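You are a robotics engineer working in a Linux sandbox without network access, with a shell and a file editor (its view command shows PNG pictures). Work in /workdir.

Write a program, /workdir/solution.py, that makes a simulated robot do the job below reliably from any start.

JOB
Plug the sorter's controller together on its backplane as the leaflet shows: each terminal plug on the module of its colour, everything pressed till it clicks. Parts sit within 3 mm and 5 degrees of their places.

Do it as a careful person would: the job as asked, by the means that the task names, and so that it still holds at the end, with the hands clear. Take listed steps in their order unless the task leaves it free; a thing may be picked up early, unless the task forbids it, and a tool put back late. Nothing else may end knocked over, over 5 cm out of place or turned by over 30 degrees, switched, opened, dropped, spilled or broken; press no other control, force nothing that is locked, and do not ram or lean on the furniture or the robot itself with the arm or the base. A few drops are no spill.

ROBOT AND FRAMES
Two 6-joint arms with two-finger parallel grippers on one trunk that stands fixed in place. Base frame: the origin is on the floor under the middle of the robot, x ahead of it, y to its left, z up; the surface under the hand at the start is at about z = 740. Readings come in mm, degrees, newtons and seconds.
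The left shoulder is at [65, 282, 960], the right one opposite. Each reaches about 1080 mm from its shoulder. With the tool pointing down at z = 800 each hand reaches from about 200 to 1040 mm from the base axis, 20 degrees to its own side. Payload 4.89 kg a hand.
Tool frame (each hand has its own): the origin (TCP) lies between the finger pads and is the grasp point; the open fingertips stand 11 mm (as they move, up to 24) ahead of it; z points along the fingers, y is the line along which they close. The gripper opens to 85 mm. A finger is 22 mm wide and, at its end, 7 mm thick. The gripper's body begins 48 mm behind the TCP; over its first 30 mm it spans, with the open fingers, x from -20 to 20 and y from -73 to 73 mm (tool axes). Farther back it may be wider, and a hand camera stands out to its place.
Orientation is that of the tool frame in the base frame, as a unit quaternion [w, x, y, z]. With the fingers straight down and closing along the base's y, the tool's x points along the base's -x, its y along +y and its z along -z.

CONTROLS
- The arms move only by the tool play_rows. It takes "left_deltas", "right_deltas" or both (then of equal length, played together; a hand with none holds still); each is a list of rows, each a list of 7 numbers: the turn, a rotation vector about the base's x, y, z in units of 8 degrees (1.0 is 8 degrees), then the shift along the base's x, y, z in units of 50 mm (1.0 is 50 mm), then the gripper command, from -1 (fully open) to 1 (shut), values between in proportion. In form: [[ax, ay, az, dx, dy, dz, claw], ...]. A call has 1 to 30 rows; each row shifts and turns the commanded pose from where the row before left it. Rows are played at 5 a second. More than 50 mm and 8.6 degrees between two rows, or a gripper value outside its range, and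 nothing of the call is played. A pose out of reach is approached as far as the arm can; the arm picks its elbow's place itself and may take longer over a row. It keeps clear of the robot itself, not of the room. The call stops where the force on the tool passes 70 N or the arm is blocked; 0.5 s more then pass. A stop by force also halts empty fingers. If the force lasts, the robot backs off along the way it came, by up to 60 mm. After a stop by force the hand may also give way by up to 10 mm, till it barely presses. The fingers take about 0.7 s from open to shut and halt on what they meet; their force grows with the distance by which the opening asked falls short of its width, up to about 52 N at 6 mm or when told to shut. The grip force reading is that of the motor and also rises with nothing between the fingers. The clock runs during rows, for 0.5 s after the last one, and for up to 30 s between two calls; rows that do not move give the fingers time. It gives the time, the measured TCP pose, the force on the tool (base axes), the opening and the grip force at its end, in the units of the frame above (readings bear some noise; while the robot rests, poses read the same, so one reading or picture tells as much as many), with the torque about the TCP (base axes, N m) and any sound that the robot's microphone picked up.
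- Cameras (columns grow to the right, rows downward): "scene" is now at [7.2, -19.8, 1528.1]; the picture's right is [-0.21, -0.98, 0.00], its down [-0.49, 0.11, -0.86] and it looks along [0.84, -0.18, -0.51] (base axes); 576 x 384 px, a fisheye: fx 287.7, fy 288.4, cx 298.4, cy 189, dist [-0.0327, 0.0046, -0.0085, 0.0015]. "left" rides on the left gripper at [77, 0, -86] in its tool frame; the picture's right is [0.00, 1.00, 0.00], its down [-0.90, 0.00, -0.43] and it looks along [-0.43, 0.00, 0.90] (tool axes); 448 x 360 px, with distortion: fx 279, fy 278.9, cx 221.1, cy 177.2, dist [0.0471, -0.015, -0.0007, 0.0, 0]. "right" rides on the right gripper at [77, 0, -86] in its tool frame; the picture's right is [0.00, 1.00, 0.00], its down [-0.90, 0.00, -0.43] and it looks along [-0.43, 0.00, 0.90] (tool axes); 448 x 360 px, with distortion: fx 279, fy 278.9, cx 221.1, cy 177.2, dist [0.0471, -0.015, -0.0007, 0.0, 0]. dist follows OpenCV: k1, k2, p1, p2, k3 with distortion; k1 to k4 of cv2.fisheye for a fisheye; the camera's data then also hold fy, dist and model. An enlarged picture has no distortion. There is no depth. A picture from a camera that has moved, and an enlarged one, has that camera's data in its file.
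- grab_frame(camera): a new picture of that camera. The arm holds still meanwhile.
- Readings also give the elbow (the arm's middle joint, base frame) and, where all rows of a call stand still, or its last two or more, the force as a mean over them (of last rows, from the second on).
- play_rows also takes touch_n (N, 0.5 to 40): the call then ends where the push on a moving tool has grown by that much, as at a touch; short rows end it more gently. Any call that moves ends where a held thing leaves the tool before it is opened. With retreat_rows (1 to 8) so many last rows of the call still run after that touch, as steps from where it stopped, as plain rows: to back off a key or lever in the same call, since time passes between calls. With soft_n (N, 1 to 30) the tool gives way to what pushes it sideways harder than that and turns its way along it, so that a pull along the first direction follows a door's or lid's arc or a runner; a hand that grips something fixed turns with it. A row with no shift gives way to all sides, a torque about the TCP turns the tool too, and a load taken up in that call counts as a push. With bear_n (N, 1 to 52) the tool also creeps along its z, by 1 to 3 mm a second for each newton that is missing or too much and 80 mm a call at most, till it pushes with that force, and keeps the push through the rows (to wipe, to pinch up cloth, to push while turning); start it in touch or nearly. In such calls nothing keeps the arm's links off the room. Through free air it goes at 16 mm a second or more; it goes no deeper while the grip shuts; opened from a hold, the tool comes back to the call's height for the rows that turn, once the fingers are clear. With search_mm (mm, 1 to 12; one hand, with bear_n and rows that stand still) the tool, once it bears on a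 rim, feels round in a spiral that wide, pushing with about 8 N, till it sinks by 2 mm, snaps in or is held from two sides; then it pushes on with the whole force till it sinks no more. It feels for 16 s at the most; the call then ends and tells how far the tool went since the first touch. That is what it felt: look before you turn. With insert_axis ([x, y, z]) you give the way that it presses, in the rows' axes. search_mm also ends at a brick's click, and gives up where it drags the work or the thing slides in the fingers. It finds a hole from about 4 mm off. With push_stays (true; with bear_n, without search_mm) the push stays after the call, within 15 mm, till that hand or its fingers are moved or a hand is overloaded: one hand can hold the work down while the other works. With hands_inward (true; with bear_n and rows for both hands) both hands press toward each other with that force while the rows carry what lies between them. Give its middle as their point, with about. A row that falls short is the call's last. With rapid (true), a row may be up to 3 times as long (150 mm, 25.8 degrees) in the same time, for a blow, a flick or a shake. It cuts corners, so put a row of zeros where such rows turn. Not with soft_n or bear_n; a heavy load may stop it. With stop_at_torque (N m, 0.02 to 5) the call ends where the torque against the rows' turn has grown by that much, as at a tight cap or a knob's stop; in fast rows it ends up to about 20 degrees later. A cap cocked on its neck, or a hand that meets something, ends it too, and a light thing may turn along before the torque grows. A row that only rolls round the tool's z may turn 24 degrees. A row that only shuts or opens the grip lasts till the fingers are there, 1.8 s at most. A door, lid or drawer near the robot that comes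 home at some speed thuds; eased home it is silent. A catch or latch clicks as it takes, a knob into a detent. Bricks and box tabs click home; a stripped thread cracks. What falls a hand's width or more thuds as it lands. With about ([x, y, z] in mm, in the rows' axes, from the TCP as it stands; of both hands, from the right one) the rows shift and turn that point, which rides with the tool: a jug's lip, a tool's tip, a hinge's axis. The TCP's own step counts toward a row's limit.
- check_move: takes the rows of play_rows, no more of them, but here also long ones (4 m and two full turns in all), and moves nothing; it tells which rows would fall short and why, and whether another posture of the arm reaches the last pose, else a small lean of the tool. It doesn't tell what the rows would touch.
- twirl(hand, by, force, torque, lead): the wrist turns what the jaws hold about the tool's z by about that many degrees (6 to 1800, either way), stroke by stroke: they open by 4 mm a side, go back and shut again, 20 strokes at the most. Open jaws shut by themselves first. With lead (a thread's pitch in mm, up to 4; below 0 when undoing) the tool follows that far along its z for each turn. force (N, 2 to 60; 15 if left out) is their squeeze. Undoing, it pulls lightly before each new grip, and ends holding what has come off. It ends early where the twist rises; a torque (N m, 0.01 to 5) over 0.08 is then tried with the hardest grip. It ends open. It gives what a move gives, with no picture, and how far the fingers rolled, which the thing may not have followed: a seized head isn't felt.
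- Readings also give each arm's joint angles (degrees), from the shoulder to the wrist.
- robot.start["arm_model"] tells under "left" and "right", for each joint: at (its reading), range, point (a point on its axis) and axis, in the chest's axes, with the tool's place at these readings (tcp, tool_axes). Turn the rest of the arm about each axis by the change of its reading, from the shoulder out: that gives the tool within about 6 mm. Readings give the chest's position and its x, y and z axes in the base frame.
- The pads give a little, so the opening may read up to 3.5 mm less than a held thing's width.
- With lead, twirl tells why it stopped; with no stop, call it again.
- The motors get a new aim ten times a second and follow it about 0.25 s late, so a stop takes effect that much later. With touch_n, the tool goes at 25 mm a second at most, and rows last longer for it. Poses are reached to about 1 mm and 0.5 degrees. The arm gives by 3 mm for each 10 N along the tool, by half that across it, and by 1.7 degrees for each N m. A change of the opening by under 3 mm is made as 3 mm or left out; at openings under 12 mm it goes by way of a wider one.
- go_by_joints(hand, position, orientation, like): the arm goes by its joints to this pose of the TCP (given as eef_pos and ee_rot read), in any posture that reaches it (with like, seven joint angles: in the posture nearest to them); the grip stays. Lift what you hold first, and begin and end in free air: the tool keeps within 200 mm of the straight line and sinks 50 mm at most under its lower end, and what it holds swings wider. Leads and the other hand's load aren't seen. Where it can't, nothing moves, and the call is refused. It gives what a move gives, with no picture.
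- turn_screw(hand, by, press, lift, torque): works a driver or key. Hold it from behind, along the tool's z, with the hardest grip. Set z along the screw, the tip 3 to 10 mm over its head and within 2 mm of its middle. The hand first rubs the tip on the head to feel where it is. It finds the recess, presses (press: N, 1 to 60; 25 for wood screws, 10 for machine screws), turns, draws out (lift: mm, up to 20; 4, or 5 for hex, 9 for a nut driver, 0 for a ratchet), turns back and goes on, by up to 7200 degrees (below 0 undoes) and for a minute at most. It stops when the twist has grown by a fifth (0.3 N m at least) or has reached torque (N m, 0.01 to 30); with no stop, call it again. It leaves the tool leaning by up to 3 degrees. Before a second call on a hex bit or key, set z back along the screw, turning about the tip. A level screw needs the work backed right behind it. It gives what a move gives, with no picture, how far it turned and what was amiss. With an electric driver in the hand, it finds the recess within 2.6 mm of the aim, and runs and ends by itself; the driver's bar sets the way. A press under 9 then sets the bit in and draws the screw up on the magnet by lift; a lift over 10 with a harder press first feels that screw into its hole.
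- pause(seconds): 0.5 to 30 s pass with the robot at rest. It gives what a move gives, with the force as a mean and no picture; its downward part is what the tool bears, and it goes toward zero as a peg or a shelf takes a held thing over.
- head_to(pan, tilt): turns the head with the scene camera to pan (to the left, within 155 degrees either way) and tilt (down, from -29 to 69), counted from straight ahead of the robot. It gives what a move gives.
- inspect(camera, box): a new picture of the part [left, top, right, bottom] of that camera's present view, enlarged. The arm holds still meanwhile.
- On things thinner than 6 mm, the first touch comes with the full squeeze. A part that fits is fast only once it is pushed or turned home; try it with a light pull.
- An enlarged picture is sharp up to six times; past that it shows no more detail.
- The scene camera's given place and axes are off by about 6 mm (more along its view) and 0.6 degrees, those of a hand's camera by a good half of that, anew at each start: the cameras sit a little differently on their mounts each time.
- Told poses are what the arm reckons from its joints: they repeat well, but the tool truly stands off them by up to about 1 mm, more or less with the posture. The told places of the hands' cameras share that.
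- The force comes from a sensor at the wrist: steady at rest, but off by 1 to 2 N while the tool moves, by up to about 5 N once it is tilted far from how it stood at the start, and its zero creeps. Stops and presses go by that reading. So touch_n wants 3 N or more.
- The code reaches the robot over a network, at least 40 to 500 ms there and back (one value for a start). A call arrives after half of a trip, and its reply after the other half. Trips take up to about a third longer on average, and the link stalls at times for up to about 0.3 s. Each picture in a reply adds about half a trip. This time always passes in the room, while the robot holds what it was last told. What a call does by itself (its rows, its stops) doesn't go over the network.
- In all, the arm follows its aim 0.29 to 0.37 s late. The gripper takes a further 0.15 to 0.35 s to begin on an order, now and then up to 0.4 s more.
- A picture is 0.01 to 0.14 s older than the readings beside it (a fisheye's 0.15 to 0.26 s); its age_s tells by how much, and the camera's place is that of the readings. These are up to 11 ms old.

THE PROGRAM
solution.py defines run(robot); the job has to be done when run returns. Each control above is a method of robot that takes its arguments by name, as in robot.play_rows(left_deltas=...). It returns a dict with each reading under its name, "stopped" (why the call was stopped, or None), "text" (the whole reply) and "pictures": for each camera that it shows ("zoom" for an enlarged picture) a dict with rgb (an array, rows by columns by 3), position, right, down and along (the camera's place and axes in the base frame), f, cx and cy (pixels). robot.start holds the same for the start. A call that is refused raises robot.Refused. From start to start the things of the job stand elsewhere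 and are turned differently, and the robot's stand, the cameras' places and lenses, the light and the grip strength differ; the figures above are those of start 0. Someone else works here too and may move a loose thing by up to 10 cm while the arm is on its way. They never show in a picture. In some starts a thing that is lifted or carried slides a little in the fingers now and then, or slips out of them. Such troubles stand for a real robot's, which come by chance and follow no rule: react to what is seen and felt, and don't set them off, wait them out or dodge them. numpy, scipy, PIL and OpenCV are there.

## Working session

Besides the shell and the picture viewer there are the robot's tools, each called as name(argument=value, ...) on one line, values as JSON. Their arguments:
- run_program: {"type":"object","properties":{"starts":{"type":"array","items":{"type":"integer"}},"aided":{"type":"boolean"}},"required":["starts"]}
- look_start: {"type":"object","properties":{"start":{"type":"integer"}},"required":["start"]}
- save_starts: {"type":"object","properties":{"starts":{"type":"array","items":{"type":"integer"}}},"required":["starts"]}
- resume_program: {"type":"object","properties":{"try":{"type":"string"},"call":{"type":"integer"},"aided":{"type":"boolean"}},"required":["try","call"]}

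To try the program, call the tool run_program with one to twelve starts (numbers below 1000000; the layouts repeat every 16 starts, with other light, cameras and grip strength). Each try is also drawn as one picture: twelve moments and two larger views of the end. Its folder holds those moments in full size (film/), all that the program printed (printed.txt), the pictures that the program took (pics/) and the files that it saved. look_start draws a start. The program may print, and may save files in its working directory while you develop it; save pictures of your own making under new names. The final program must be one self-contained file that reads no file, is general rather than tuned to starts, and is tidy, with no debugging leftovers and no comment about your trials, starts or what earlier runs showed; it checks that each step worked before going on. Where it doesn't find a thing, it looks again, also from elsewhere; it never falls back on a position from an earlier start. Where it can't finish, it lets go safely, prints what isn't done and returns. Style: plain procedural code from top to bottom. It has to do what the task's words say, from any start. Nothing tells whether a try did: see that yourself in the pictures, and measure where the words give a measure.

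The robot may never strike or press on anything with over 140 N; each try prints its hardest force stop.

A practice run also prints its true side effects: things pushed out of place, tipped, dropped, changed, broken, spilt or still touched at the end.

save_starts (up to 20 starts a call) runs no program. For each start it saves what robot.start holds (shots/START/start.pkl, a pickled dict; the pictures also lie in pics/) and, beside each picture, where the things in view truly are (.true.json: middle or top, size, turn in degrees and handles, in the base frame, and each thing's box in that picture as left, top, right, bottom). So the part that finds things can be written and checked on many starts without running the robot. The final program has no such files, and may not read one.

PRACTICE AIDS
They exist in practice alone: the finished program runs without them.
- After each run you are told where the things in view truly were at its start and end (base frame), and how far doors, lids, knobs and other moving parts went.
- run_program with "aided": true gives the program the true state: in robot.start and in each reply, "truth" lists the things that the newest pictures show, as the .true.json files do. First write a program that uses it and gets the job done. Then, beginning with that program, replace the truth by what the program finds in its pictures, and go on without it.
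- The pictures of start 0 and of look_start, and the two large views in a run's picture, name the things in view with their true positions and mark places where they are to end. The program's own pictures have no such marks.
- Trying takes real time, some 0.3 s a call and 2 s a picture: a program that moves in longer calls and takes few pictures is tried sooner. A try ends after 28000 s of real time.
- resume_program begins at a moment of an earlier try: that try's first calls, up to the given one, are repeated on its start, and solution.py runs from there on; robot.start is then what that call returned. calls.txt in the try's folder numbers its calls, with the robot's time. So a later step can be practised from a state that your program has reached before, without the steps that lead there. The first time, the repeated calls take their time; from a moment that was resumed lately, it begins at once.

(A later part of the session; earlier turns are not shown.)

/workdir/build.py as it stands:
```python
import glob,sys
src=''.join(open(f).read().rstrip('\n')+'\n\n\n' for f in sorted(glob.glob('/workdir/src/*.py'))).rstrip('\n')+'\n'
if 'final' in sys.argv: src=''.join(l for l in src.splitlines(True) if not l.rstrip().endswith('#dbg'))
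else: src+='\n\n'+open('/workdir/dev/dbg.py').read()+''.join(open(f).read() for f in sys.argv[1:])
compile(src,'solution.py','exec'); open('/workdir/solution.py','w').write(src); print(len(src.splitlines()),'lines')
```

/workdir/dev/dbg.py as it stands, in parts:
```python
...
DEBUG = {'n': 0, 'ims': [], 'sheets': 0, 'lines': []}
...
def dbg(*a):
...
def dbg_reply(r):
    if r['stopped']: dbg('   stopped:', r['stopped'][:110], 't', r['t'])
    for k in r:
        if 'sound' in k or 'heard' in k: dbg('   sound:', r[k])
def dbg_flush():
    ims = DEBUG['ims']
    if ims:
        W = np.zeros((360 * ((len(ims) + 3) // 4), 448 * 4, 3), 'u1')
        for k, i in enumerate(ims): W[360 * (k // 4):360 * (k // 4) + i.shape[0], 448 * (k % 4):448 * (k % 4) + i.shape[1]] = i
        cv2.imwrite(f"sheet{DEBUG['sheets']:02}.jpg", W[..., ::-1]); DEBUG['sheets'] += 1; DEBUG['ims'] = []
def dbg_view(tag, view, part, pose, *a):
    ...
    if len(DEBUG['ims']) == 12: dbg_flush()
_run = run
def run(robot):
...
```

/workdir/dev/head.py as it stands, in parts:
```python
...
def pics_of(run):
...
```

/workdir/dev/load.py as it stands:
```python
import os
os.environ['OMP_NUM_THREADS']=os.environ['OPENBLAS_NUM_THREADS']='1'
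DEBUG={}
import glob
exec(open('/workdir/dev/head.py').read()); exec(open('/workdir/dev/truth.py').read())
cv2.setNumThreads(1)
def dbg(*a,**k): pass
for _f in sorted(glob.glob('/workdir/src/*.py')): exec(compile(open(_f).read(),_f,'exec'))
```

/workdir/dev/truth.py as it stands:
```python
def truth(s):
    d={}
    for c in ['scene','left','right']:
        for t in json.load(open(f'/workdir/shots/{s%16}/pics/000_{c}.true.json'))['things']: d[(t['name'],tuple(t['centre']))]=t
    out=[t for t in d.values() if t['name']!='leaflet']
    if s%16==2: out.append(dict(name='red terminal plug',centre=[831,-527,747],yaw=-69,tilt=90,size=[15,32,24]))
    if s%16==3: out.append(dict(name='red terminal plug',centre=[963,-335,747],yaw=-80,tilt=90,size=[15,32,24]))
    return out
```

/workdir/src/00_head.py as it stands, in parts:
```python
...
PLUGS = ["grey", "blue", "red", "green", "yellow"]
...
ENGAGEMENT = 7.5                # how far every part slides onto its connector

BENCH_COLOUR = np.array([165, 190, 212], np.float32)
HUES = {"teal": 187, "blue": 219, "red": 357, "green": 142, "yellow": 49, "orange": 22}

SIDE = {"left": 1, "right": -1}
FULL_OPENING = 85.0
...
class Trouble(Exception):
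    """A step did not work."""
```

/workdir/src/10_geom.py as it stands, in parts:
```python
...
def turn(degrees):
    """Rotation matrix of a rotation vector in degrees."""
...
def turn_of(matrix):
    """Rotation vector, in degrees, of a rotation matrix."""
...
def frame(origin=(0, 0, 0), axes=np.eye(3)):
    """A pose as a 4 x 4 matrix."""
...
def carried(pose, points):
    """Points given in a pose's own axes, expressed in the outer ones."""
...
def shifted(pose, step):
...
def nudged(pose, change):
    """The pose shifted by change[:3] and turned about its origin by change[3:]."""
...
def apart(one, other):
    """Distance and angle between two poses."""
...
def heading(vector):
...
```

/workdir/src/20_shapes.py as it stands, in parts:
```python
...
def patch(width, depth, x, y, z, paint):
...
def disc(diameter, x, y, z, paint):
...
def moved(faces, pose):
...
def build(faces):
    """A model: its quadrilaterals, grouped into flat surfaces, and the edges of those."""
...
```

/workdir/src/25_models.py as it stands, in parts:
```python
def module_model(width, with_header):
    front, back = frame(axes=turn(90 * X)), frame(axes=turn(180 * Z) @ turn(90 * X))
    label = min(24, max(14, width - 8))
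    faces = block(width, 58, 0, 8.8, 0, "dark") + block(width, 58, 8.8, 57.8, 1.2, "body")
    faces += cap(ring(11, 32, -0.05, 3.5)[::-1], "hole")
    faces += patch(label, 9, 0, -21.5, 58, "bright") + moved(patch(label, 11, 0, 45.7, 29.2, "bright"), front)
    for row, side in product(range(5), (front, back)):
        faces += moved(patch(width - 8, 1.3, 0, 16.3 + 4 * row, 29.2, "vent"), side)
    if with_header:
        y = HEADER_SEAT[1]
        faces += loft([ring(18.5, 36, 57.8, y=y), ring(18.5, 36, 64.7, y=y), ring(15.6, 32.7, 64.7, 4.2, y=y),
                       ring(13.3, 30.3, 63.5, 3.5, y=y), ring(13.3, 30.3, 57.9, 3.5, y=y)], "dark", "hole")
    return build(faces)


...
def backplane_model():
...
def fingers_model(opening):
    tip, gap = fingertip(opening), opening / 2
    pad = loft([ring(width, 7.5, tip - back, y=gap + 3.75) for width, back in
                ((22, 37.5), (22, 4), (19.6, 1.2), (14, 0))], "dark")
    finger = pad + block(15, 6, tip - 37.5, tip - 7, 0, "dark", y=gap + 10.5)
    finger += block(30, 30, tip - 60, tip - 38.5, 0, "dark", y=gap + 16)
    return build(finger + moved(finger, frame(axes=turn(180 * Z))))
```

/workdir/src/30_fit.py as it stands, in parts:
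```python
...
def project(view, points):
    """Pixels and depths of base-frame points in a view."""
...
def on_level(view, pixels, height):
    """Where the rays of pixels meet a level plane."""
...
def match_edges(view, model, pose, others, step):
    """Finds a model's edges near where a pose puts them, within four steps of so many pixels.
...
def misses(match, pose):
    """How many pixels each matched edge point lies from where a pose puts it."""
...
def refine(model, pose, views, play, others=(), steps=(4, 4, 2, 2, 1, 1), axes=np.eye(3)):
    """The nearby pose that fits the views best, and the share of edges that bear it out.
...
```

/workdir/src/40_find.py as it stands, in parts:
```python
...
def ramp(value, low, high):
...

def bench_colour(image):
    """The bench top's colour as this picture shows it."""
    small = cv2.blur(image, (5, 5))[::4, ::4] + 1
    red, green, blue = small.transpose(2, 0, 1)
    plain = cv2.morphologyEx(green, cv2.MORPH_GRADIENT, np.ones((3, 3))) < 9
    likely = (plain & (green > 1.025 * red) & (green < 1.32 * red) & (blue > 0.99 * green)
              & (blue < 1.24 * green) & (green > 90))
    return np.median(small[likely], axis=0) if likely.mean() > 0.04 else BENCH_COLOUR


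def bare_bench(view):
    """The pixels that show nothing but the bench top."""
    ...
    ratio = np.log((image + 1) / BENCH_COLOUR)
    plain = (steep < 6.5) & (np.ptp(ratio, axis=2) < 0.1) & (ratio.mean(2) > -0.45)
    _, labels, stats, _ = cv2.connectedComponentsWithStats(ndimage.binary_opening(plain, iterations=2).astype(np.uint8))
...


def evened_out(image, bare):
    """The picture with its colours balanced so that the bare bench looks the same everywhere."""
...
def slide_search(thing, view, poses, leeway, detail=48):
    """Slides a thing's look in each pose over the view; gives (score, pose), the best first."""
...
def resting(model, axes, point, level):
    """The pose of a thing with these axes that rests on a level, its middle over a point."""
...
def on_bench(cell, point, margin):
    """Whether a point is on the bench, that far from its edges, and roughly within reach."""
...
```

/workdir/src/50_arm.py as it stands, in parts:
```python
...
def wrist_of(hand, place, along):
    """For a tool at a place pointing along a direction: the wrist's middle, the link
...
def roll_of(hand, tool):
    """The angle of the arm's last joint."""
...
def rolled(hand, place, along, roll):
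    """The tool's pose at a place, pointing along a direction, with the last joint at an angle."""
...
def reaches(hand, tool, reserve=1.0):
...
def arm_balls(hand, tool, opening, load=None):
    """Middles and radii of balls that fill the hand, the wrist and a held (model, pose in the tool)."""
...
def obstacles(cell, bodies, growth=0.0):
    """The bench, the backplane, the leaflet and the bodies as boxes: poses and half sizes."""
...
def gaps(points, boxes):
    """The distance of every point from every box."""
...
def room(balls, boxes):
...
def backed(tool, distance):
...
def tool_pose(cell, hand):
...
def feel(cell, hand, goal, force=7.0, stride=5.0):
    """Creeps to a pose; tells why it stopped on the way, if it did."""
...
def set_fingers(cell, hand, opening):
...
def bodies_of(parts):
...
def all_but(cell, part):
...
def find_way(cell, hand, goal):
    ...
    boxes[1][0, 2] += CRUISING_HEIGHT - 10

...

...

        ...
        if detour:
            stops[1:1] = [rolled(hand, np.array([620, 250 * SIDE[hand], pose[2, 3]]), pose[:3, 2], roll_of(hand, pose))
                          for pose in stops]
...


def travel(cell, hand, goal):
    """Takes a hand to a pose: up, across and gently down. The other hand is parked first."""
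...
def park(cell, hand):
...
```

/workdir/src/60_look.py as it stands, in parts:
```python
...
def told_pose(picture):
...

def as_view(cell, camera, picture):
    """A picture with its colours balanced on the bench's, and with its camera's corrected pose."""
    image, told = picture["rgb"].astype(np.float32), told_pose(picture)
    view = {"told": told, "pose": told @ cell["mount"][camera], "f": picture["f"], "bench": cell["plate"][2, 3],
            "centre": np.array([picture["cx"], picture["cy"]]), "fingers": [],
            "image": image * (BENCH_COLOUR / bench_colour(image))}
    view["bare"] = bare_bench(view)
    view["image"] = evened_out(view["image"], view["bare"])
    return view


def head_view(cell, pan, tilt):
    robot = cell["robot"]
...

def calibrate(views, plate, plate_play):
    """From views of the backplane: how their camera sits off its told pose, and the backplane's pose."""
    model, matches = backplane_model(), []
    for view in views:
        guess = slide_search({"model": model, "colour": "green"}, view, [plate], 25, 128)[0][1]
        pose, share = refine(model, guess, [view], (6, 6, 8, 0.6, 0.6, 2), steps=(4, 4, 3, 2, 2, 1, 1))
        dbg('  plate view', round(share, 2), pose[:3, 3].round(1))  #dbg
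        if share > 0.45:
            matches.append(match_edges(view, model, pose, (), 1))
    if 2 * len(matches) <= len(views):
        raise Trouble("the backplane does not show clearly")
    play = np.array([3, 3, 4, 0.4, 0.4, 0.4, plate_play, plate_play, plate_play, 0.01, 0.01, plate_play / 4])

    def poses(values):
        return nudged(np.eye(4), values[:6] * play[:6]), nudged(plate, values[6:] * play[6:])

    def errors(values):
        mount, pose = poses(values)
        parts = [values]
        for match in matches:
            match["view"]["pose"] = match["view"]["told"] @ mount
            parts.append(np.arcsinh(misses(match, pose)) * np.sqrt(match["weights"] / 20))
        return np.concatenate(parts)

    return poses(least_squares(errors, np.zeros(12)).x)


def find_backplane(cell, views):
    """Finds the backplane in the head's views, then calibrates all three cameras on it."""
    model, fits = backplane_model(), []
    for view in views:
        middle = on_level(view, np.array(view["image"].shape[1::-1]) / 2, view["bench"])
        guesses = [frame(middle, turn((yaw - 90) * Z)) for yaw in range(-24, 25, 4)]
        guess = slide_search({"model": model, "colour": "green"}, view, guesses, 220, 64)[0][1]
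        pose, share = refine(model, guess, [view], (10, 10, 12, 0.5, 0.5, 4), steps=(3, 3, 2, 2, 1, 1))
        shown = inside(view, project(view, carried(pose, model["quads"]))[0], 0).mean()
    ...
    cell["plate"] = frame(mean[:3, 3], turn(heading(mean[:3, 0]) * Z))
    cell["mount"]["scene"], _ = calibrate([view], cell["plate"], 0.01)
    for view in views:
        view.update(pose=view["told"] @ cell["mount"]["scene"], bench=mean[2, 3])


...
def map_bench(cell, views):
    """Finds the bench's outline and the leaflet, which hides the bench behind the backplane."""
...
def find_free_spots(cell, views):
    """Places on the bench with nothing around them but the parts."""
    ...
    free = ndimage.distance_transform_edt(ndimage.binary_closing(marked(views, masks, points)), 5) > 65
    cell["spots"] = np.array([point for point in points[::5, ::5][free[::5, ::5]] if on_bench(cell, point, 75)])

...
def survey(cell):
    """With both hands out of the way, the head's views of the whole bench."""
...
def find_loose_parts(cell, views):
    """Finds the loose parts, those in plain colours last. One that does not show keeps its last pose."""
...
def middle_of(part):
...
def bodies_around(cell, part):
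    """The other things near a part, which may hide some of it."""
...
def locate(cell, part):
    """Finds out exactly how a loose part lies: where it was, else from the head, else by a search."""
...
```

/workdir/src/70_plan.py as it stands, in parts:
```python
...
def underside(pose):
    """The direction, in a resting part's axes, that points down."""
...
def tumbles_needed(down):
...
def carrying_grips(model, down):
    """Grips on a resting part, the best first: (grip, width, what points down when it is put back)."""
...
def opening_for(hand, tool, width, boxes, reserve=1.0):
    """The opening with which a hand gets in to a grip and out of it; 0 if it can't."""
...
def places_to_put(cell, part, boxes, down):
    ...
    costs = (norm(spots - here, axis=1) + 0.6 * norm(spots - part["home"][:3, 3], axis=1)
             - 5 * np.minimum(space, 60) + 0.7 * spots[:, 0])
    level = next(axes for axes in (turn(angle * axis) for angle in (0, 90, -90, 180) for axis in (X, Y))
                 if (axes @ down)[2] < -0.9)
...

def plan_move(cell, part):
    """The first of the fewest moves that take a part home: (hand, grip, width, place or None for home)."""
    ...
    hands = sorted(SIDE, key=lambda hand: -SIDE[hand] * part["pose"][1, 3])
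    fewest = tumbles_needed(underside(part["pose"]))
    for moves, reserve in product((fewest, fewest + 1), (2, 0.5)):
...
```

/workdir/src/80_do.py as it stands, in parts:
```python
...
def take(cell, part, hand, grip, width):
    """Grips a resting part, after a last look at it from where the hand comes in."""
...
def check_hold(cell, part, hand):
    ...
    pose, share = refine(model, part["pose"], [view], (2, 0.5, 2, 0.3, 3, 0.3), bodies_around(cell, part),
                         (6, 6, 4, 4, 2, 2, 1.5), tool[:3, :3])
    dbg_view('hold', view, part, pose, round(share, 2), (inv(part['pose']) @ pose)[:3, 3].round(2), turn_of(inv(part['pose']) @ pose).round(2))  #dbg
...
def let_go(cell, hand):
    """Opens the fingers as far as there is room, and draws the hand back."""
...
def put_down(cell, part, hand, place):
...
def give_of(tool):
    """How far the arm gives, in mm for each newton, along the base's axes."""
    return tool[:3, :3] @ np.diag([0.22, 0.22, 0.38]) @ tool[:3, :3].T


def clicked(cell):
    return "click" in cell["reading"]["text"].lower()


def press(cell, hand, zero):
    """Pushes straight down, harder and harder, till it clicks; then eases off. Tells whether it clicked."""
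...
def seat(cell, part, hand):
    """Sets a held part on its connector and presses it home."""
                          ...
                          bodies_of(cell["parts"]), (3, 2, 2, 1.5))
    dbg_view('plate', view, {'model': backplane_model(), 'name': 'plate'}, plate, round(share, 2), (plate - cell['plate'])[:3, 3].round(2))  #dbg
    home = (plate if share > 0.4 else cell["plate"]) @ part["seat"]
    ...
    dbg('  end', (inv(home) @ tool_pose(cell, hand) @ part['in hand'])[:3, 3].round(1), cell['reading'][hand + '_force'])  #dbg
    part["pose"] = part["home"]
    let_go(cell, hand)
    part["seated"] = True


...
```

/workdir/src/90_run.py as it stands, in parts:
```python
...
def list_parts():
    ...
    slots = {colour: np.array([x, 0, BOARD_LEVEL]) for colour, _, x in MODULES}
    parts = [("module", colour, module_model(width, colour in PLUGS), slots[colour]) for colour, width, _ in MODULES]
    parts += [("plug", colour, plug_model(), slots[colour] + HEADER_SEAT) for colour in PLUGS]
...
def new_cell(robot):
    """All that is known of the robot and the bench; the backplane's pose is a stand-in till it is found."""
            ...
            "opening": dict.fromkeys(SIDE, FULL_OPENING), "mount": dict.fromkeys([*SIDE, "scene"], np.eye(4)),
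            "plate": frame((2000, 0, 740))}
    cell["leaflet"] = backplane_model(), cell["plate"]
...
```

```bash
cd /workdir; cat > dev/ed.py <<'E'
def sub(f,a,b):
    p='/workdir/src/'+f; s=open(p).read(); assert s.count(a)==1,(f,a[:60],s.count(a)); open(p,'w').write(s.replace(a,b))
def setdef(f,name,new):
    import re
    p='/workdir/src/'+f; s=open(p).read(); i=s.index('\ndef '+name+'(')+1
    m=re.search(r'\n\n\n(?=\S)',s[i:]); j=i+m.end() if m else len(s)
    open(p,'w').write(s[:i]+(new.strip('\n')+'\n\n\n' if new.strip() else '')+s[j:])
E
python3 - <<'E'
exec(open('/workdir/dev/ed.py').read())
sub('25_models.py','def module_model(width, with_header):','def module_model(colour, width):')
sub('25_models.py','label = min(24, max(14, width - 8))','label = min(31, max(14, width - 8))')
sub('25_models.py','    if with_header:\n','''    if colour == "teal":
        faces += patch(35, 22, 0, 3, 58, "dark")
        faces += [face for x in (-12.6, -4.2, 4.2, 12.6) for face in disc(5.4, x, 21.2, 58.6, "dark")]
    if colour in PLUGS:
''')
sub('25_models.py','''    return build(finger + moved(finger, frame(axes=turn(180 * Z))))''','''    model = build(finger + moved(finger, frame(axes=turn(180 * Z))))
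    return {**model, "edges": model["edges"][model["edges"][..., 2].min(1) > tip - 38]}''')
sub('90_run.py','module_model(width, colour in PLUGS)','module_model(colour, width)')
sub('00_head.py','BENCH_COLOUR = np.array([165, 190, 212], np.float32)\n','''BENCH_COLOUR = np.array([165, 190, 212], np.float32)      # pictures are balanced to this
USUAL_BALANCE = np.array([0.96, 1.0, 1.05], np.float32)    # for where the bench is overexposed
''')
setdef('40_find.py','bench_colour','''
def balanced(view):
    """A view's picture with its colours scaled so that the bench top has its standard colour."""
    image = view["image"]
    small = cv2.blur(image, (5, 5))[::4, ::4] + 1
    points = on_level(view, 4 * np.indices(small.shape[:2])[::-1].transpose(1, 2, 0), view["bench"])
    usual = small * USUAL_BALANCE / BENCH_COLOUR
    likely = ((cv2.morphologyEx(small[..., 1], cv2.MORPH_GRADIENT, np.ones((3, 3))) < 9) & (small[..., 1] > 80)
              & (np.ptp(np.log(usual), axis=2) < 0.24) & (norm(points[..., :2] - (750, 0), axis=2) < 750)
              & (points[..., 0] < 1100))
    gain = BENCH_COLOUR / np.median(small[likely], axis=0) if likely.mean() > 0.04 else USUAL_BALANCE
    doubt = ramp((BENCH_COLOUR / gain).max(), 215, 245) * ramp((image * gain / BENCH_COLOUR).min(2), 0.95, 0.7)
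    return image * (gain + doubt[..., None] * (USUAL_BALANCE * gain[1] - gain))
''')
sub('40_find.py','plain = (steep < 6.5)','plain = (steep < np.clip(3 * np.percentile(steep, 25), 6.5, 10))')
setdef('60_look.py','as_view','''
def as_view(cell, camera, picture):
    """A picture with its colours balanced on the bench's, and with its camera's corrected pose."""
    told = told_pose(picture)
    view = {"told": told, "pose": told @ cell["mount"][camera], "f": picture["f"], "bench": cell["plate"][2, 3],
            "centre": np.array([picture["cx"], picture["cy"]]), "image": picture["rgb"].astype(np.float32),
            "fingers": []}
    view["image"] = balanced(view)
    view["bare"] = bare_bench(view)
    view["image"] = evened_out(view["image"], view["bare"])
    return view
''')
setdef('60_look.py','calibrate','''
def calibrate(views, plate, plate_play):
    """From views of the backplane and the fingers: how their camera sits off its told pose,
    and the backplane's pose."""
    model, on_plate, on_fingers = backplane_model(), [], []
    for view in views:
        guesses = plate, slide_search({"model": model, "colour": "green"}, view, [plate], 25, 128)[0][1]
        pose, share = max((refine(model, guess, [view], (6, 6, 8, 0.6, 0.6, 2), steps=(5, 4, 4, 3, 2, 2, 1, 1))
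                           for guess in guesses), key=lambda fit: fit[1])
        dbg('  plate view', round(share, 2), pose[:3, 3].round(1))  #dbg
        if share > 0.45:
            on_plate.append(match_edges(view, model, pose, (), 1))
    if 2 * len(on_plate) < len(views):
        raise Trouble("the backplane does not show clearly")
    play = np.array([3, 3, 4, 0.4, 0.4, 0.4, plate_play, plate_play, plate_play, 0.01, 0.01, plate_play / 4])

    def adopt(values):
        mount = nudged(np.eye(4), values[:6] * play[:6])
        for view in views:
            view["pose"][:] = view["told"] @ mount
        return mount, nudged(plate, values[6:] * play[6:])

    def errors(values):
        _, pose = adopt(values)
        return np.concatenate([values] + [np.arcsinh(misses(match, where)) * np.sqrt(match["weights"] / 20)
                                          for match, where in [*product(on_plate, [pose]), *on_fingers] if match])

    values = least_squares(errors, np.zeros(12)).x
    for step in (5, 4, 3, 2, 2, 1):
        adopt(values)
        on_fingers = [(match_edges({**view, "fingers": []}, fingers, tool, (), step), tool)
                      for view in views for fingers, tool in view["fingers"]]
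        values = least_squares(errors, values).x
    return adopt(values)
''')
sub('60_look.py','''    cell["mount"]["scene"], _ = calibrate([view], cell["plate"], 0.01)''','''    cell["mount"]["scene"], _ = calibrate([view], cell["plate"], 0.01)
    for part in cell["parts"]:
        part["home"] = cell["plate"] @ part["seat"]''')
sub('60_look.py','if on_bench(cell, point, 75)])','if on_bench(cell, point, 110)])')
setdef('60_look.py','track','''
def steps_for(view, point):
    """Steps for refine that catch edges up to about 5 mm off."""
    scale = view["f"] / project(view, point)[1]
    return np.maximum(1, scale * np.array([1.5, 1.2, 0.8, 0.5, 0.3, 0.3]))


def track(cell, part, view):
    """Refits a resting part's pose to a view; tells whether the part shows where it is thought to be."""
    pose, share = refine(part["model"], part["pose"], [view], (3, 3, 0.5, 0.1, 0.1, 4), bodies_around(cell, part),
                         steps_for(view, middle_of(part)))
    dbg('  track', part['name'], round(share, 2), np.round(apart(pose, part['pose']), 1))  #dbg
    if share > 0.42:
        part["pose"] = pose
    return share > 0.42
''')
sub('50_arm.py','np.array([620, 250 * SIDE[hand], pose[2, 3]])','np.array([660, 350 * SIDE[hand], pose[2, 3]])')
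sub('70_plan.py','''             - 5 * np.minimum(space, 60) + 0.7 * spots[:, 0])
''','''             - 5 * np.minimum(space, 60) + 0.5 * spots[:, 0])
    for point in cell["keep clear"]:
        costs += 5 * np.maximum(0, 250 - norm(spots - point, axis=1))
''')
sub('70_plan.py','def plan_move(cell, part):','def plan_move(cell, part, at_least=0):')
sub('70_plan.py','fewest = tumbles_needed(underside(part["pose"]))','fewest = max(at_least, tumbles_needed(underside(part["pose"])))')
sub('80_do.py','(6, 6, 4, 4, 2, 2, 1.5), tool[:3, :3])','steps_for(view, middle_of(part)), tool[:3, :3])')
setdef('80_do.py','clicked','''
def clicked(cell):
    sounds = str([value for name, value in cell["reading"].items() if "sound" in name or "heard" in name])
    return "snap" in sounds or "click" in sounds
''')
sub('80_do.py','np.diag([0.22, 0.22, 0.38])','np.diag([0.22, 0.22, 0.42])')
sub('80_do.py','''    dbg_view('plate', view, {'model': backplane_model(), 'name': 'plate'}, plate, round''','''    dbg('  plate', round''')
sub('80_do.py','''    part["pose"] = part["home"]
    let_go(cell, hand)
    part["seated"] = True
''','''    if not part["seated"]:
        feel(cell, hand, shifted(tool, (ENGAGEMENT + 16) * Z), 40)
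        raise Trouble("it did not click")
    part["pose"] = part["home"]
    let_go(cell, hand)
''')
setdef('80_do.py','advance','''
def put_aside(cell, part, hand):
    """Lowers whatever the hand holds, however it holds it, onto a free piece of the bench."""
    tool, spots = tool_pose(cell, hand), cell["spots"]
    boxes = obstacles(cell, bodies_of(all_but(cell, part)), 15)
    for spot, along in product(spots[np.argsort(norm(spots - tool[:3, 3], axis=1))], (tool[:3, 2], -Z)):
        goal = rolled(hand, spot + 15 * Z, along, np.clip(roll_of(hand, tool), -150, 150))
        balls = arm_balls(hand, goal, FULL_OPENING, (part["model"], part["in hand"]))
        if reaches(hand, goal, 5) and room(balls, (boxes[0][1:], boxes[1][1:])) > 15:
            travel(cell, hand, shifted(goal, 90 * Z))
            feel(cell, hand, shifted(goal, -10 * Z), 5, 3)
            part["pose"] = resting(part["model"], np.eye(3), spot, spot[2])
            return let_go(cell, hand)
    raise Trouble("there is no room to put it down")


def come_clear(cell):
    """After trouble: leaves the working hand empty, open and drawn back."""
    for hand in cell["out"] if len(cell["out"]) == 1 else ():
        part, tool = cell["held"], tool_pose(cell, hand)
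        if part and set_fingers(cell, hand, 0) > 5:
            put_aside(cell, part, hand)
        else:
            if part:
                part["pose"] = resting(part["model"], np.eye(3), tool[:3, 3], cell["plate"][2, 3])
            cell["held"] = None
            set_fingers(cell, hand, cell["opening"][hand] or cell["reading"][hand + "_width"] + 14)
            feel(cell, hand, shifted(backed(tool, 30), 15 * Z), 15)


def move_once(cell, part, at_least=0):
    """Makes the next move that brings a part nearer home; tells whether a hand can get at it."""
    locate(cell, part)
    found = plan_move(cell, part, at_least)
    if found:
        hand, grip, width, place = found
        dbg(' move', part['name'], hand, 'lean', round(np.degrees(np.arccos(min(1, -(part['pose'] @ grip)[2, 2])))), middle_of(part).round(), None if place is None else place[:3, 3].round(), 't', cell['reading']['t'])  #dbg
        take(cell, part, hand, grip, width)
        if place is None:
            seat(cell, part, hand)
        else:
            put_down(cell, part, hand, place)
    return bool(found)


def make_room(cell, part):
    """Takes away the nearest loose neighbour that a hand can get at."""
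    point = middle_of(part)
    cell["keep clear"] = [point]
    loose = [other for other in all_but(cell, part) if other["pose"] is not None and not other["seated"]]
    for other in sorted(loose, key=lambda other: norm(middle_of(other) - point)):
        if norm(middle_of(other) - point) < 220 and move_once(cell, other, 1):
            return
    raise Trouble("no hand gets a grip on it")


def work_on(cell, part, only_fetch=False):
    """Brings a part home, or only out to the front of the bench, trying again after trouble."""
    last = Trouble("it does not get any nearer its place")
    for _ in range(14):
        try:
            if not move_once(cell, part, int(only_fetch)):
                make_room(cell, part)
            elif only_fetch:
                return
        except Trouble as trouble:
            last = trouble
            dbg('TROUBLE', part['name'], str(trouble)[:90], 't', cell['reading']['t'])  #dbg
            come_clear(cell)
        if part["seated"]:
            return
    raise Trouble(f"{part['name']}: {last}")
''')
open('/workdir/src/70_plan.py','a').write('''def gets_shut_in(cell, number):
    """Whether the parts that are fitted before this one would keep the hands from it."""
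    part = cell["parts"][number]
    boxes = obstacles(cell, [(other["model"], other["home"]) for other in cell["parts"][:number]], 8)
    return not any(opening_for(hand, part["pose"] @ grip, width, boxes, 2)
                   for (grip, width, _), hand in product(carrying_grips(part["model"], underside(part["pose"])), SIDE))
''')
setdef('90_run.py','run','''
def assemble(cell):
    views = survey(cell)
    find_backplane(cell, views)
    map_bench(cell, views)
    find_loose_parts(cell, views)
    find_free_spots(cell, views)
    dbg_parts(cell)  #dbg
    for number, part in enumerate(cell["parts"]):
        if part["pose"] is None or gets_shut_in(cell, number):
            work_on(cell, part, only_fetch=True)
    for part in cell["parts"]:
        work_on(cell, part)


def run(robot):
    cell = new_cell(robot)
    DEBUG['cell'] = cell  #dbg
    try:
        assemble(cell)
    except Trouble as trouble:
        print("Stopped:", trouble)
    for hand in sorted(cell["out"]):
        park(cell, hand)
    missing = [part["name"] for part in cell["parts"] if not part["seated"]]
    print("Not fitted: " + ", ".join(missing) if missing else "All parts are fitted and have clicked home.")
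''')
s=open('/workdir/dev/dbg.py').read()
s=s.replace("dbg('   sound:', r[k])","dbg('   sound:', k, r[k], 't', r['t'])")
s=s.replace("_run = run","""def dbg_parts(cell):
    for p in cell['parts']:
        dbg('found', p['name'], None if p['pose'] is None else (middle_of(p).round(), underside(p['pose'])), sorted([(round(float(l[1]), 2), l[4]) for l in DEBUG['logs'][id(p)]])[::-1][:3])
_run = run""")
s=s.replace("    dbg_flush()\n","    dbg_flush()\n",1)
s+="""    pickle.dump({**DEBUG['cell'], 'robot': None, 'reading': {k: v for k, v in DEBUG['cell']['reading'].items() if k != 'pictures'}}, open('cell.pkl', 'wb'))
    print(''.join(l[8:] for l in open('dbg.txt') if l.startswith('TROUBLE'))[:900])
"""
open('/workdir/dev/dbg.py','w').write(s)
E
cd dev; cat > c2.py <<'E'
exec(open('/workdir/dev/load.py').read())
class R: pass
for s,py in ((0,50),(4,-100),(9,0)):
    P=pics_of(f'008_start{s}'); robot=R(); robot.start=pickle.load(open(f'/workdir/shots/{s}/start.pkl','rb')); cell=new_cell(robot)
    TR=frame((892,py,740),turn(-90*Z))
    for hand,pp in (('left',P[9:13]),('right',P[13:17])):
        vs=[as_view(cell,hand,p) for p in pp]; t0=time.time()
        for v in vs: v['fingers']=[(fingers_model(85),v['told']@inv(cell['lens on tool'][hand]))]
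        m,p=calibrate(vs,shifted(TR,(6,-7,9)),10); print(s,hand,m[:3,3].round(1),turn_of(m).round(2),(p-TR)[:3,3].round(1),time.time()-t0,vs[0]['image'].dtype)
E
python3 c2.py; cd ..; python3 build.py
```

```text
0 left [ 1.  -2.8 -4. ] [-0.3   0.21  0.15] [ 0.1 -0.4  0.3] 1.342888593673706 float32
0 right [-1.3 -1.7  3.5] [-0.19 -0.15  0.22] [ 0.4 -0.3 -0.1] 1.3572492599487305 float32
4 left [-0.2 -2.2 -3.5] [-0.02 -0.22 -0.07] [-0.3 -1.2  1.2] 1.321855068206787 float32
4 right [ 0.6 -2.7 -5.9] [0.25 0.16 0.22] [ 0.9 -1.   0.8] 1.3378329277038574 float32
9 left [-1.1 -0.6 -4.3] [-0.05  0.01 -0.01] [-0.8 -0.4  0.3] 1.2691833972930908 float32
9 right [-4.2 -1.5 -8.9] [-0.11  0.24  0.29] [-0.4 -0.1  0.7] 1.3405401706695557 float32
1492 lines
```

run_program(starts=[32,1,18,3,5,14])

```text
start 32: the program ran to its end; ended at 89 s after 40 calls; force stops 0; side effects: none; picture: runs/010_start32/film.png
truly, at the start (base frame, mm): grey power module middle [962.0, 335.0, 765.0], turned 24.0 degrees; teal processor module middle [620.0, -160.0, 763.0], turned 81.0 degrees; blue input module middle [941.0, -408.0, 755.0], turned -85.0 degrees; red output module middle [618.0, -374.0, 755.0], turned -88.0 degrees; green analogue module middle [1004.0, 454.0, 755.0], turned -121.0 degrees; yellow safety module middle [848.0, 323.0, 755.0], turned -151.0 degrees; black bus end module middle [833.0, 438.0, 750.0], turned -56.0 degrees; grey terminal plug middle [1003.0, -273.0, 747.0], turned -12.0 degrees; blue terminal plug middle [614.0, -16.0, 747.0], turned 150.0 degrees; red terminal plug middle [913.0, -295.0, 747.0], turned -17.0 degrees; green terminal plug middle [793.0, -289.0, 747.0], turned -57.0 degrees; yellow terminal plug middle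 [684.0, -27.0, 747.0], turned 28.0 degrees; orange relay middle [774.0, 237.0, 751.0], turned 150.0 degrees; white timer relay middle [671.0, 175.0, 751.0], turned -20.0 degrees; orange relay middle [764.0, 344.0, 751.0], turned 11.0 degrees; orange relay middle [652.0, 333.0, 751.0], turned -169.0 degrees
truly, at the end (base frame, mm): grey power module middle [962.0, 335.0, 765.0], turned 24.0 degrees; teal processor module middle [620.0, -160.0, 763.0], turned 81.0 degrees; blue input module middle [941.0, -408.0, 755.0], turned -85.0 degrees; red output module middle [618.0, -374.0, 755.0], turned -88.0 degrees; green analogue module middle [1004.0, 454.0, 755.0], turned -121.0 degrees; yellow safety module middle [848.0, 323.0, 755.0], turned -151.0 degrees; black bus end module middle [833.0, 438.0, 750.0], turned -56.0 degrees; grey terminal plug middle [1003.0, -273.0, 747.0], turned -12.0 degrees; blue terminal plug middle [614.0, -16.0, 747.0], turned 150.0 degrees; red terminal plug middle [913.0, -295.0, 747.0], turned -17.0 degrees; green terminal plug middle [793.0, -289.0, 747.0], turned -57.0 degrees; yellow terminal plug middle [684.0, -27.0, 747.0], turned 28.0 degrees; orange relay middle [774.0, 237.0, 751.0], turned 150.0 degrees; white timer relay middle [671.0, 175.0, 751.0], turned -20.0 degrees; orange relay middle [764.0, 344.0, 751.0], turned 11.0 degrees; orange relay middle [652.0, 333.0, 751.0], turned -169.0 degrees
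eatings and first_move(part["pose"], moves, reserve)
                         ~~~~~~~~~~^^^^^^^^^^^^^^^^^^^^^^^^^^^^^^
  File "solution.py", line 1193, in first_move
    for place in copy(good_places(tuple(down), moves - 1)):
                 ~~~~^^^^^^^^^^^^^^^^^^^^^^^^^^^^^^^^^^^^^
  File "solution.py", line 1185, in <genexpr>
    return tee((place for place in places if first_move(place, moves, 3)), 1)[0]
                                   ^^^^^^
  File "solution.py", line 1163, in places_to_put
    for point in cell["keep clear"]:
                 ~~~~^^^^^^^^^^^^^^
KeyError: 'keep clear'

start 1: the program ran to its end; ended at 213 s after 106 calls; force stops 0; side effects: none; picture: runs/010_start1/film.png
truly, at the start (base frame, mm): grey power module middle [688.0, 198.0, 765.0], turned 28.0 degrees; teal processor module middle [652.0, -340.0, 763.0], turned 158.0 degrees; blue input module middle [872.0, -348.0, 755.0], turned 35.0 degrees; red output module middle [703.0, -126.0, 755.0], turned 56.0 degrees; green analogue module middle [842.0, 315.0, 755.0], turned 133.0 degrees; yellow safety module middle [1016.0, 5.0, 755.0], turned 108.0 degrees; black bus end module middle [694.0, 337.0, 750.0], turned -154.0 degrees; grey terminal plug middle [687.0, -265.0, 747.0], turned 54.0 degrees; blue terminal plug middle [954.0, -187.0, 747.0], turned 63.0 degrees; red terminal plug middle [1085.0, -277.0, 747.0], turned 136.0 degrees; green terminal plug middle [727.0, -448.0, 747.0], turned -22.0 degrees; yellow terminal plug middle [868.0, -210.0, 747.0], turned 63.0 degrees; orange relay middle [958.0, 317.0, 751.0], turned -154.0 degrees; white timer relay middle [651.0, -22.0, 751.0], turned -139.0 degrees; orange relay middle [833.0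, 194.0, 751.0], turned -126.0 degrees; orange relay middle [728.0, 21.0, 751.0], turned 16.0 degrees
truly, at the end (base frame, mm): grey power module middle [688.0, 198.0, 765.0], turned 28.0 degrees; teal processor module middle [652.0, -340.0, 763.0], turned 158.0 degrees; blue input module middle [872.0, -348.0, 755.0], turned 35.0 degrees; red output module middle [703.0, -126.0, 755.0], turned 56.0 degrees; green analogue module middle [842.0, 315.0, 755.0], turned 133.0 degrees; yellow safety module middle [1016.0, 5.0, 755.0], turned 108.0 degrees; black bus end module middle [694.0, 337.0, 750.0], turned -154.0 degrees; grey terminal plug middle [687.0, -265.0, 747.0], turned 54.0 degrees; blue terminal plug middle [792.0, -274.0, 752.0], turned 90.0 degrees; red terminal plug middle [1085.0, -277.0, 747.0], turned 136.0 degrees; green terminal plug middle [727.0, -448.0, 747.0], turned -22.0 degrees; yellow terminal plug middle [868.0, -210.0, 747.0], turned 63.0 degrees; orange relay middle [958.0, 317.0, 751.0], turned -154.0 degrees; white timer relay middle [651.0, -22.0, 751.0], turned -139.0 degrees; orange relay middle [833.0, 194.0, 751.0], turned -126.0 degrees; orange relay middle [728.0, 21.0, 751.0], turned 16.0 degrees
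Stopped: yellow module: no hand gets a grip on it
Not fitted: grey module, teal module, blue module, red module, green module, yellow module, black module, grey plug, blue plug, red plug, green plug, yellow plug, orange relay, white relay, orange relay, orange relay
yellow module no hand gets a grip on it t 122.3
yellow module no hand gets a grip on it t 128.9
yellow module no hand gets a grip on it t 135.6
yellow module no hand gets a grip on it t 142.2
yellow module no hand gets a grip on it t 149.1
yellow module no hand gets a grip on it t 155.7
yellow module no hand gets a grip on it t 162.3
yellow module no hand gets a grip on it t 168.9
yellow module no hand gets a grip on it t 175.5
yellow module no hand gets a grip on it t 182.2
yellow module no hand gets a grip on it t 188.9
yellow module no hand gets a grip on it t 195.6
yellow module no hand gets a grip on it t 202.2

start 18: the program ran to its end; ended at 88 s after 40 calls; force stops 0; side effects: none; picture: runs/010_start18/film.png
truly, at the start (base frame, mm): grey power module middle [831.0, 158.0, 765.0], turned -10.0 degrees; teal processor module middle [715.0, -130.0, 763.0], turned 34.0 degrees; blue input module middle [917.0, -382.0, 755.0], turned 72.0 degrees; red output module middle [726.0, -316.0, 755.0], turned -56.0 degrees; green analogue module middle [1062.0, 311.0, 755.0], turned 24.0 degrees; yellow safety module middle [775.0, 376.0, 755.0], turned 29.0 degrees; black bus end module middle [821.0, 430.0, 750.0], turned -108.0 degrees; grey terminal plug middle [826.0, -314.0, 747.0], turned -65.0 degrees; blue terminal plug middle [632.0, -383.0, 747.0], turned 111.0 degrees; red terminal plug middle [831.0, -527.0, 747.0], turned -69.0 degrees; green terminal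 plug middle [819.0, -245.0, 747.0], turned -96.0 degrees; yellow terminal plug middle [728.0, -405.0, 747.0], turned 157.0 degrees; orange relay middle [589.0, 70.0, 751.0], turned 175.0 degrees; white timer relay middle [692.0, -36.0, 751.0], turned -57.0 degrees; orange relay middle [861.0, 309.0, 751.0], turned 154.0 degrees; orange relay middle [936.0, 141.0, 751.0], turned -119.0 degrees
truly, at the end (base frame, mm): grey power module middle [831.0, 158.0, 765.0], turned -10.0 degrees; teal processor module middle [715.0, -130.0, 763.0], turned 34.0 degrees; blue input module middle [917.0, -382.0, 755.0], turned 72.0 degrees; red output module middle [726.0, -316.0, 755.0], turned -56.0 degrees; green analogue module middle [1062.0, 311.0, 755.0], turned 24.0 degrees; yellow safety module middle [775.0, 376.0, 755.0], turned 29.0 degrees; black bus end module middle [821.0, 430.0, 750.0], turned -108.0 degrees; grey terminal plug middle [826.0, -314.0, 747.0], turned -65.0 degrees; blue terminal plug middle [632.0, -383.0, 747.0], turned 111.0 degrees; red terminal plug middle [831.0, -527.0, 747.0], turned -69.0 degrees; green terminal plug middle [819.0, -245.0, 747.0], turned -96.0 degrees; yellow terminal plug middle [728.0, -405.0, 747.0], turned 157.0 degrees; orange relay middle [589.0, 70.0, 751.0], turned 175.0 degrees; white timer relay middle [692.0, -36.0, 751.0], turned -57.0 degrees; orange relay middle [861.0, 309.0, 751.0], turned 154.0 degrees; orange relay middle [936.0, 141.0, 751.0], turned -119.0 degrees
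eatings and first_move(part["pose"], moves, reserve)
                         ~~~~~~~~~~^^^^^^^^^^^^^^^^^^^^^^^^^^^^^^
  File "solution.py", line 1193, in first_move
    for place in copy(good_places(tuple(down), moves - 1)):
                 ~~~~^^^^^^^^^^^^^^^^^^^^^^^^^^^^^^^^^^^^^
  File "solution.py", line 1185, in <genexpr>
    return tee((place for place in places if first_move(place, moves, 3)), 1)[0]
                                   ^^^^^^
  File "solution.py", line 1163, in places_to_put
    for point in cell["keep clear"]:
                 ~~~~^^^^^^^^^^^^^^
KeyError: 'keep clear'

start 3: the program ran to its end; ended at 83 s after 39 calls; force stops 0; side effects: none; picture: runs/010_start3/film.png
truly, at the start (base frame, mm): grey power module middle [788.0, 306.0, 765.0], turned -102.0 degrees; teal processor module middle [739.0, -161.0, 763.0], turned 67.0 degrees; blue input module middle [732.0, -375.0, 755.0], turned 28.0 degrees; red output module middle [678.0, 106.0, 755.0], turned 122.0 degrees; green analogue module middle [969.0, 283.0, 755.0], turned 49.0 degrees; yellow safety module middle [891.0, 587.0, 755.0], turned 19.0 degrees; black bus end module middle [950.0, 439.0, 750.0], turned -148.0 degrees; grey terminal plug middle [857.0, -72.0, 747.0], turned 99.0 degrees; blue terminal plug middle [756.0, -82.0, 747.0], turned 169.0 degrees; green terminal plug middle [820.0, -150.0, 747.0], turned 155.0 degrees; yellow terminal plug middle [1012.0, -147.0, 747.0], turned 114.0 degrees; orange relay middle [740.0, 537.0, 751.0], turned 33.0 degrees; white timer relay middle [994.0, 18.0, 751.0], turned 137.0 degrees; orange relay middle [871.0, 288.0, 751.0], turned -174.0 degrees; orange relay middle [662.0, 275.0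, 751.0], turned -121.0 degrees
truly, at the end (base frame, mm): grey power module middle [788.0, 306.0, 765.0], turned -102.0 degrees; teal processor module middle [739.0, -161.0, 763.0], turned 67.0 degrees; red output module middle [678.0, 106.0, 755.0], turned 122.0 degrees; green analogue module middle [969.0, 283.0, 755.0], turned 49.0 degrees; yellow safety module middle [891.0, 587.0, 755.0], turned 19.0 degrees; black bus end module middle [950.0, 439.0, 750.0], turned -148.0 degrees; grey terminal plug middle [857.0, -72.0, 747.0], turned 99.0 degrees; blue terminal plug middle [756.0, -82.0, 747.0], turned 169.0 degrees; green terminal plug middle [820.0, -150.0, 747.0], turned 155.0 degrees; yellow terminal plug middle [1012.0, -147.0, 747.0], turned 114.0 degrees; orange relay middle [740.0, 537.0, 751.0], turned 33.0 degrees; white timer relay middle [994.0, 18.0, 751.0], turned 137.0 degrees; orange relay middle [871.0, 288.0, 751.0], turned -174.0 degrees; orange relay middle [662.0, 275.0, 751.0], turned -121.0 degrees; leaflet middle [1183.0, 80.0, 873.0], turned -96.0 degrees; pen middle [1210.0, -280.0, 745.0], turned -30.0 degrees
eatings and first_move(part["pose"], moves, reserve)
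                         ~~~~~~~~~~^^^^^^^^^^^^^^^^^^^^^^^^^^^^^^
  File "solution.py", line 1193, in first_move
    for place in copy(good_places(tuple(down), moves - 1)):
                 ~~~~^^^^^^^^^^^^^^^^^^^^^^^^^^^^^^^^^^^^^
  File "solution.py", line 1185, in <genexpr>
    return tee((place for place in places if first_move(place, moves, 3)), 1)[0]
                                   ^^^^^^
  File "solution.py", line 1163, in places_to_put
    for point in cell["keep clear"]:
                 ~~~~^^^^^^^^^^^^^^
KeyError: 'keep clear'

start 5: the program ran to its end; ended at 89 s after 40 calls; force stops 0; side effects: none; picture: runs/010_start5/film.png
truly, at the start (base frame, mm): grey power module middle [852.0, 427.0, 765.0], turned 89.0 degrees; teal processor module middle [931.0, -222.0, 763.0], turned -53.0 degrees; blue input module middle [874.0, -103.0, 755.0], turned -67.0 degrees; red output module middle [732.0, -323.0, 755.0], turned 37.0 degrees; green analogue module middle [755.0, 581.0, 755.0], turned 143.0 degrees; yellow safety module middle [633.0, 228.0, 755.0], turned -16.0 degrees; black bus end module middle [993.0, 241.0, 750.0], turned 170.0 degrees; grey terminal plug middle [1012.0, 158.0, 747.0], turned -108.0 degrees; blue terminal plug middle [1015.0, -315.0, 747.0], turned -71.0 degrees; red terminal plug middle [686.0, -208.0, 747.0], turned 24.0 degrees; green terminal plug middle [704.0, -115.0, 747.0], turned -171.0 degrees; yellow terminal plug middle [710.0, -17.0, 747.0], turned 175.0 degrees; orange relay middle [725.0, 60.0, 751.0], turned -129.0 degrees; white timer relay middle [674.0, 381.0, 751.0], turned 101.0 degrees; orange relay middle [846.0, 332.0, 751.0], turned 0.0 degrees; orange relay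 middle [729.0, 227.0, 751.0], turned 120.0 degrees
truly, at the end (base frame, mm): grey power module middle [852.0, 427.0, 765.0], turned 89.0 degrees; teal processor module middle [931.0, -222.0, 763.0], turned -53.0 degrees; blue input module middle [874.0, -103.0, 755.0], turned -67.0 degrees; red output module middle [732.0, -323.0, 755.0], turned 37.0 degrees; green analogue module middle [755.0, 581.0, 755.0], turned 143.0 degrees; yellow safety module middle [633.0, 228.0, 755.0], turned -16.0 degrees; black bus end module middle [993.0, 241.0, 750.0], turned 170.0 degrees; grey terminal plug middle [1012.0, 158.0, 747.0], turned -108.0 degrees; blue terminal plug middle [1015.0, -315.0, 747.0], turned -71.0 degrees; red terminal plug middle [686.0, -208.0, 747.0], turned 24.0 degrees; green terminal plug middle [704.0, -115.0, 747.0], turned -171.0 degrees; yellow terminal plug middle [710.0, -17.0, 747.0], turned 175.0 degrees; orange relay middle [725.0, 60.0, 751.0], turned -129.0 degrees; white timer relay middle [674.0, 381.0, 751.0], turned 101.0 degrees; orange relay middle [846.0, 332.0, 751.0], turned 0.0 degrees; orange relay middle [729.0, 227.0, 751.0], turned 120.0 degrees
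eatings and first_move(part["pose"], moves, reserve)
                         ~~~~~~~~~~^^^^^^^^^^^^^^^^^^^^^^^^^^^^^^
  File "solution.py", line 1193, in first_move
    for place in copy(good_places(tuple(down), moves - 1)):
                 ~~~~^^^^^^^^^^^^^^^^^^^^^^^^^^^^^^^^^^^^^
  File "solution.py", line 1185, in <genexpr>
    return tee((place for place in places if first_move(place, moves, 3)), 1)[0]
                                   ^^^^^^
  File "solution.py", line 1163, in places_to_put
    for point in cell["keep clear"]:
                 ~~~~^^^^^^^^^^^^^^
KeyError: 'keep clear'

start 14: the program ran to its end; ended at 264 s after 127 calls; force stops 0; side effects: none; picture: runs/010_start14/film.png
truly, at the start (base frame, mm): grey power module middle [942.0, 273.0, 765.0], turned -60.0 degrees; teal processor module middle [662.0, 7.0, 763.0], turned 159.0 degrees; blue input module middle [803.0, -195.0, 755.0], turned 46.0 degrees; red output module middle [1075.0, -170.0, 755.0], turned 77.0 degrees; green analogue module middle [645.0, 281.0, 755.0], turned -12.0 degrees; yellow safety module middle [912.0, 505.0, 755.0], turned -27.0 degrees; black bus end module middle [732.0, 284.0, 769.0], turned 141.0 degrees; grey terminal plug middle [722.0, -167.0, 747.0], turned 128.0 degrees; blue terminal plug middle [993.0, -17.0, 747.0], turned -148.0 degrees; red terminal plug middle [860.0, -373.0, 747.0], turned 102.0 degrees; green terminal plug middle [937.0, -233.0, 747.0], turned 179.0 degrees; yellow terminal plug middle [987.0, -78.0, 747.0], turned -133.0 degrees; orange relay middle [873.0, 405.0, 751.0], turned 27.0 degrees; white timer relay middle [738.0, 185.0, 751.0], turned -137.0 degrees; orange relay middle [815.0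, 526.0, 751.0], turned 118.0 degrees; orange relay middle [823.0, 257.0, 751.0], turned 82.0 degrees
truly, at the end (base frame, mm): grey power module middle [942.0, 273.0, 765.0], turned -60.0 degrees; teal processor module middle [662.0, 7.0, 763.0], turned 159.0 degrees; blue input module middle [803.0, -195.0, 755.0], turned 46.0 degrees; red output module middle [1075.0, -170.0, 755.0], turned 77.0 degrees; green analogue module middle [645.0, 281.0, 755.0], turned -12.0 degrees; yellow safety module middle [912.0, 505.0, 755.0], turned -27.0 degrees; black bus end module middle [732.0, 284.0, 769.0], turned 141.0 degrees; grey terminal plug middle [722.0, -167.0, 747.0], turned 128.0 degrees; blue terminal plug middle [692.0, 100.0, 747.0], turned -119.0 degrees; red terminal plug middle [860.0, -373.0, 747.0], turned 102.0 degrees; green terminal plug middle [742.0, -300.0, 747.0], turned 151.0 degrees; yellow terminal plug middle [642.0, -100.0, 747.0], turned -119.0 degrees; orange relay middle [873.0, 405.0, 751.0], turned 27.0 degrees; white timer relay middle [738.0, 185.0, 751.0], turned -137.0 degrees; orange relay middle [815.0, 526.0, 751.0], turned 118.0 degrees; orange relay middle [823.0, 257.0, 751.0], turned 82.0 degrees
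Stopped: red module: no hand gets a grip on it
Not fitted: grey module, teal module, blue module, red module, green module, yellow module, black module, grey plug, blue plug, red plug, green plug, yellow plug, orange relay, white relay, orange relay, orange relay
red module no hand gets a grip on it t 187.2
red module no hand gets a grip on it t 193.9
red module no hand gets a grip on it t 200.6
red module no hand gets a grip on it t 207.3
red module no hand gets a grip on it t 213.9
red module no hand gets a grip on it t 220.6
red module no hand gets a grip on it t 227.3
red module no hand gets a grip on it t 234.0
red module no hand gets a grip on it t 240.7
red module no hand gets a grip on it t 247.3
red module no hand gets a grip on it t 254.0
```

```bash
cd /workdir; python3 - <<'E'
exec(open('/workdir/dev/ed.py').read())
sub('90_run.py','''"plate": frame((2000, 0, 740))}''','''"plate": frame((2000, 0, 740)), "keep clear": []}''')
exec(open('/workdir/dev/load.py').read())
for s,k in ((1,5),(14,3)):
    cell=pickle.load(open(f'runs/010_start{s}/cell.pkl','rb')); p=cell['parts'][k]
    boxes=obstacles(cell,bodies_of(all_but(cell,p)))
    print(s,middle_of(p).round(),carried(inv(cell['plate']),middle_of(p)).round(),carried(inv(cell['leaflet'][1]),middle_of(p)).round(),cell['leaflet'][0]['middle'],cell['leaflet'][0]['half'])
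    for (g,w,d),h in product(carrying_grips(p['model'],underside(p['pose'])),SIDE):
        t=p['pose']@g; st=wrist_of(h,t[:3,3],t[:3,2])[3]
        if st<825 and (d==underside(p['pose'])).all():
            b=arm_balls(h,t,w+10); G=gaps(b[0],boxes)-b[1]; i=np.unravel_index(G.argmin(),G.shape)
            print('  ',h,'lean',round(np.degrees(np.arccos(-t[2,2]))),'az',round(heading(t[:,2])),'roll',round(roll_of(h,t)),'st',round(st),'room',G.min().round(1),'box',i[0],'ball',carried(inv(t),b[0][i[1]]).round())
E
```

```text
1 [1016.    4.  755.] [ -5. 124.  15.] [ -6. -54.  15.] [-100.   45.  140.] [215.  45. 140.]
   right lean 45 az 18 roll 179 st 793 room 6.0 box 0 ball [ -7. -41.  11.]
   right lean 45 az 18 roll -1 st 793 room -18.2 box 3 ball [  80.    0. -100.]
   right lean 52 az 18 roll 179 st 785 room -11.8 box 12 ball [-100.   -2. -242.]
   right lean 52 az 18 roll -1 st 785 room -25.0 box 3 ball [  80.    0. -100.]
   right lean 38 az 18 roll 179 st 806 room 6.0 box 0 ball [ -7. -41.  11.]
   right lean 38 az 18 roll -1 st 806 room -2.6 box 3 ball [  80.    0. -100.]
   right lean 60 az 18 roll 179 st 783 room -39.7 box 11 ball [-100.   -2. -242.]
   right lean 60 az 18 roll -1 st 783 room -39.7 box 11 ball [ 100.    2. -242.]
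   right lean 31 az 18 roll 179 st 823 room 4.1 box 1 ball [  80.    0. -100.]
   right lean 31 az 18 roll -1 st 823 room 6.3 box 0 ball [ 7. 41. 11.]
14 [1075. -170.  755.] [220. 183.  15.] [222.   8.  15.] [-47.5  45.  140. ] [217.5  45.  140. ]
   right lean 45 az -13 roll -163 st 812 room -14.0 box 1 ball [  0. -60. -38.]
   right lean 45 az -13 roll 17 st 812 room -14.0 box 1 ball [  0.  60. -38.]
   right lean 52 az -13 roll -165 st 806 room -14.0 box 1 ball [  0. -60. -38.]
   right lean 52 az -13 roll 15 st 806 room -14.0 box 1 ball [ -0.  60. -38.]
   right lean 38 az -13 roll -161 st 822 room -14.0 box 1 ball [  0. -60. -38.]
   right lean 38 az -13 roll 19 st 822 room -14.0 box 1 ball [  0.  60. -38.]
   right lean 60 az -13 roll -167 st 808 room -43.3 box 15 ball [ -97.   23. -242.]
   right lean 60 az -13 roll 13 st 808 room -43.3 box 15 ball [  97.  -23. -242.]
```

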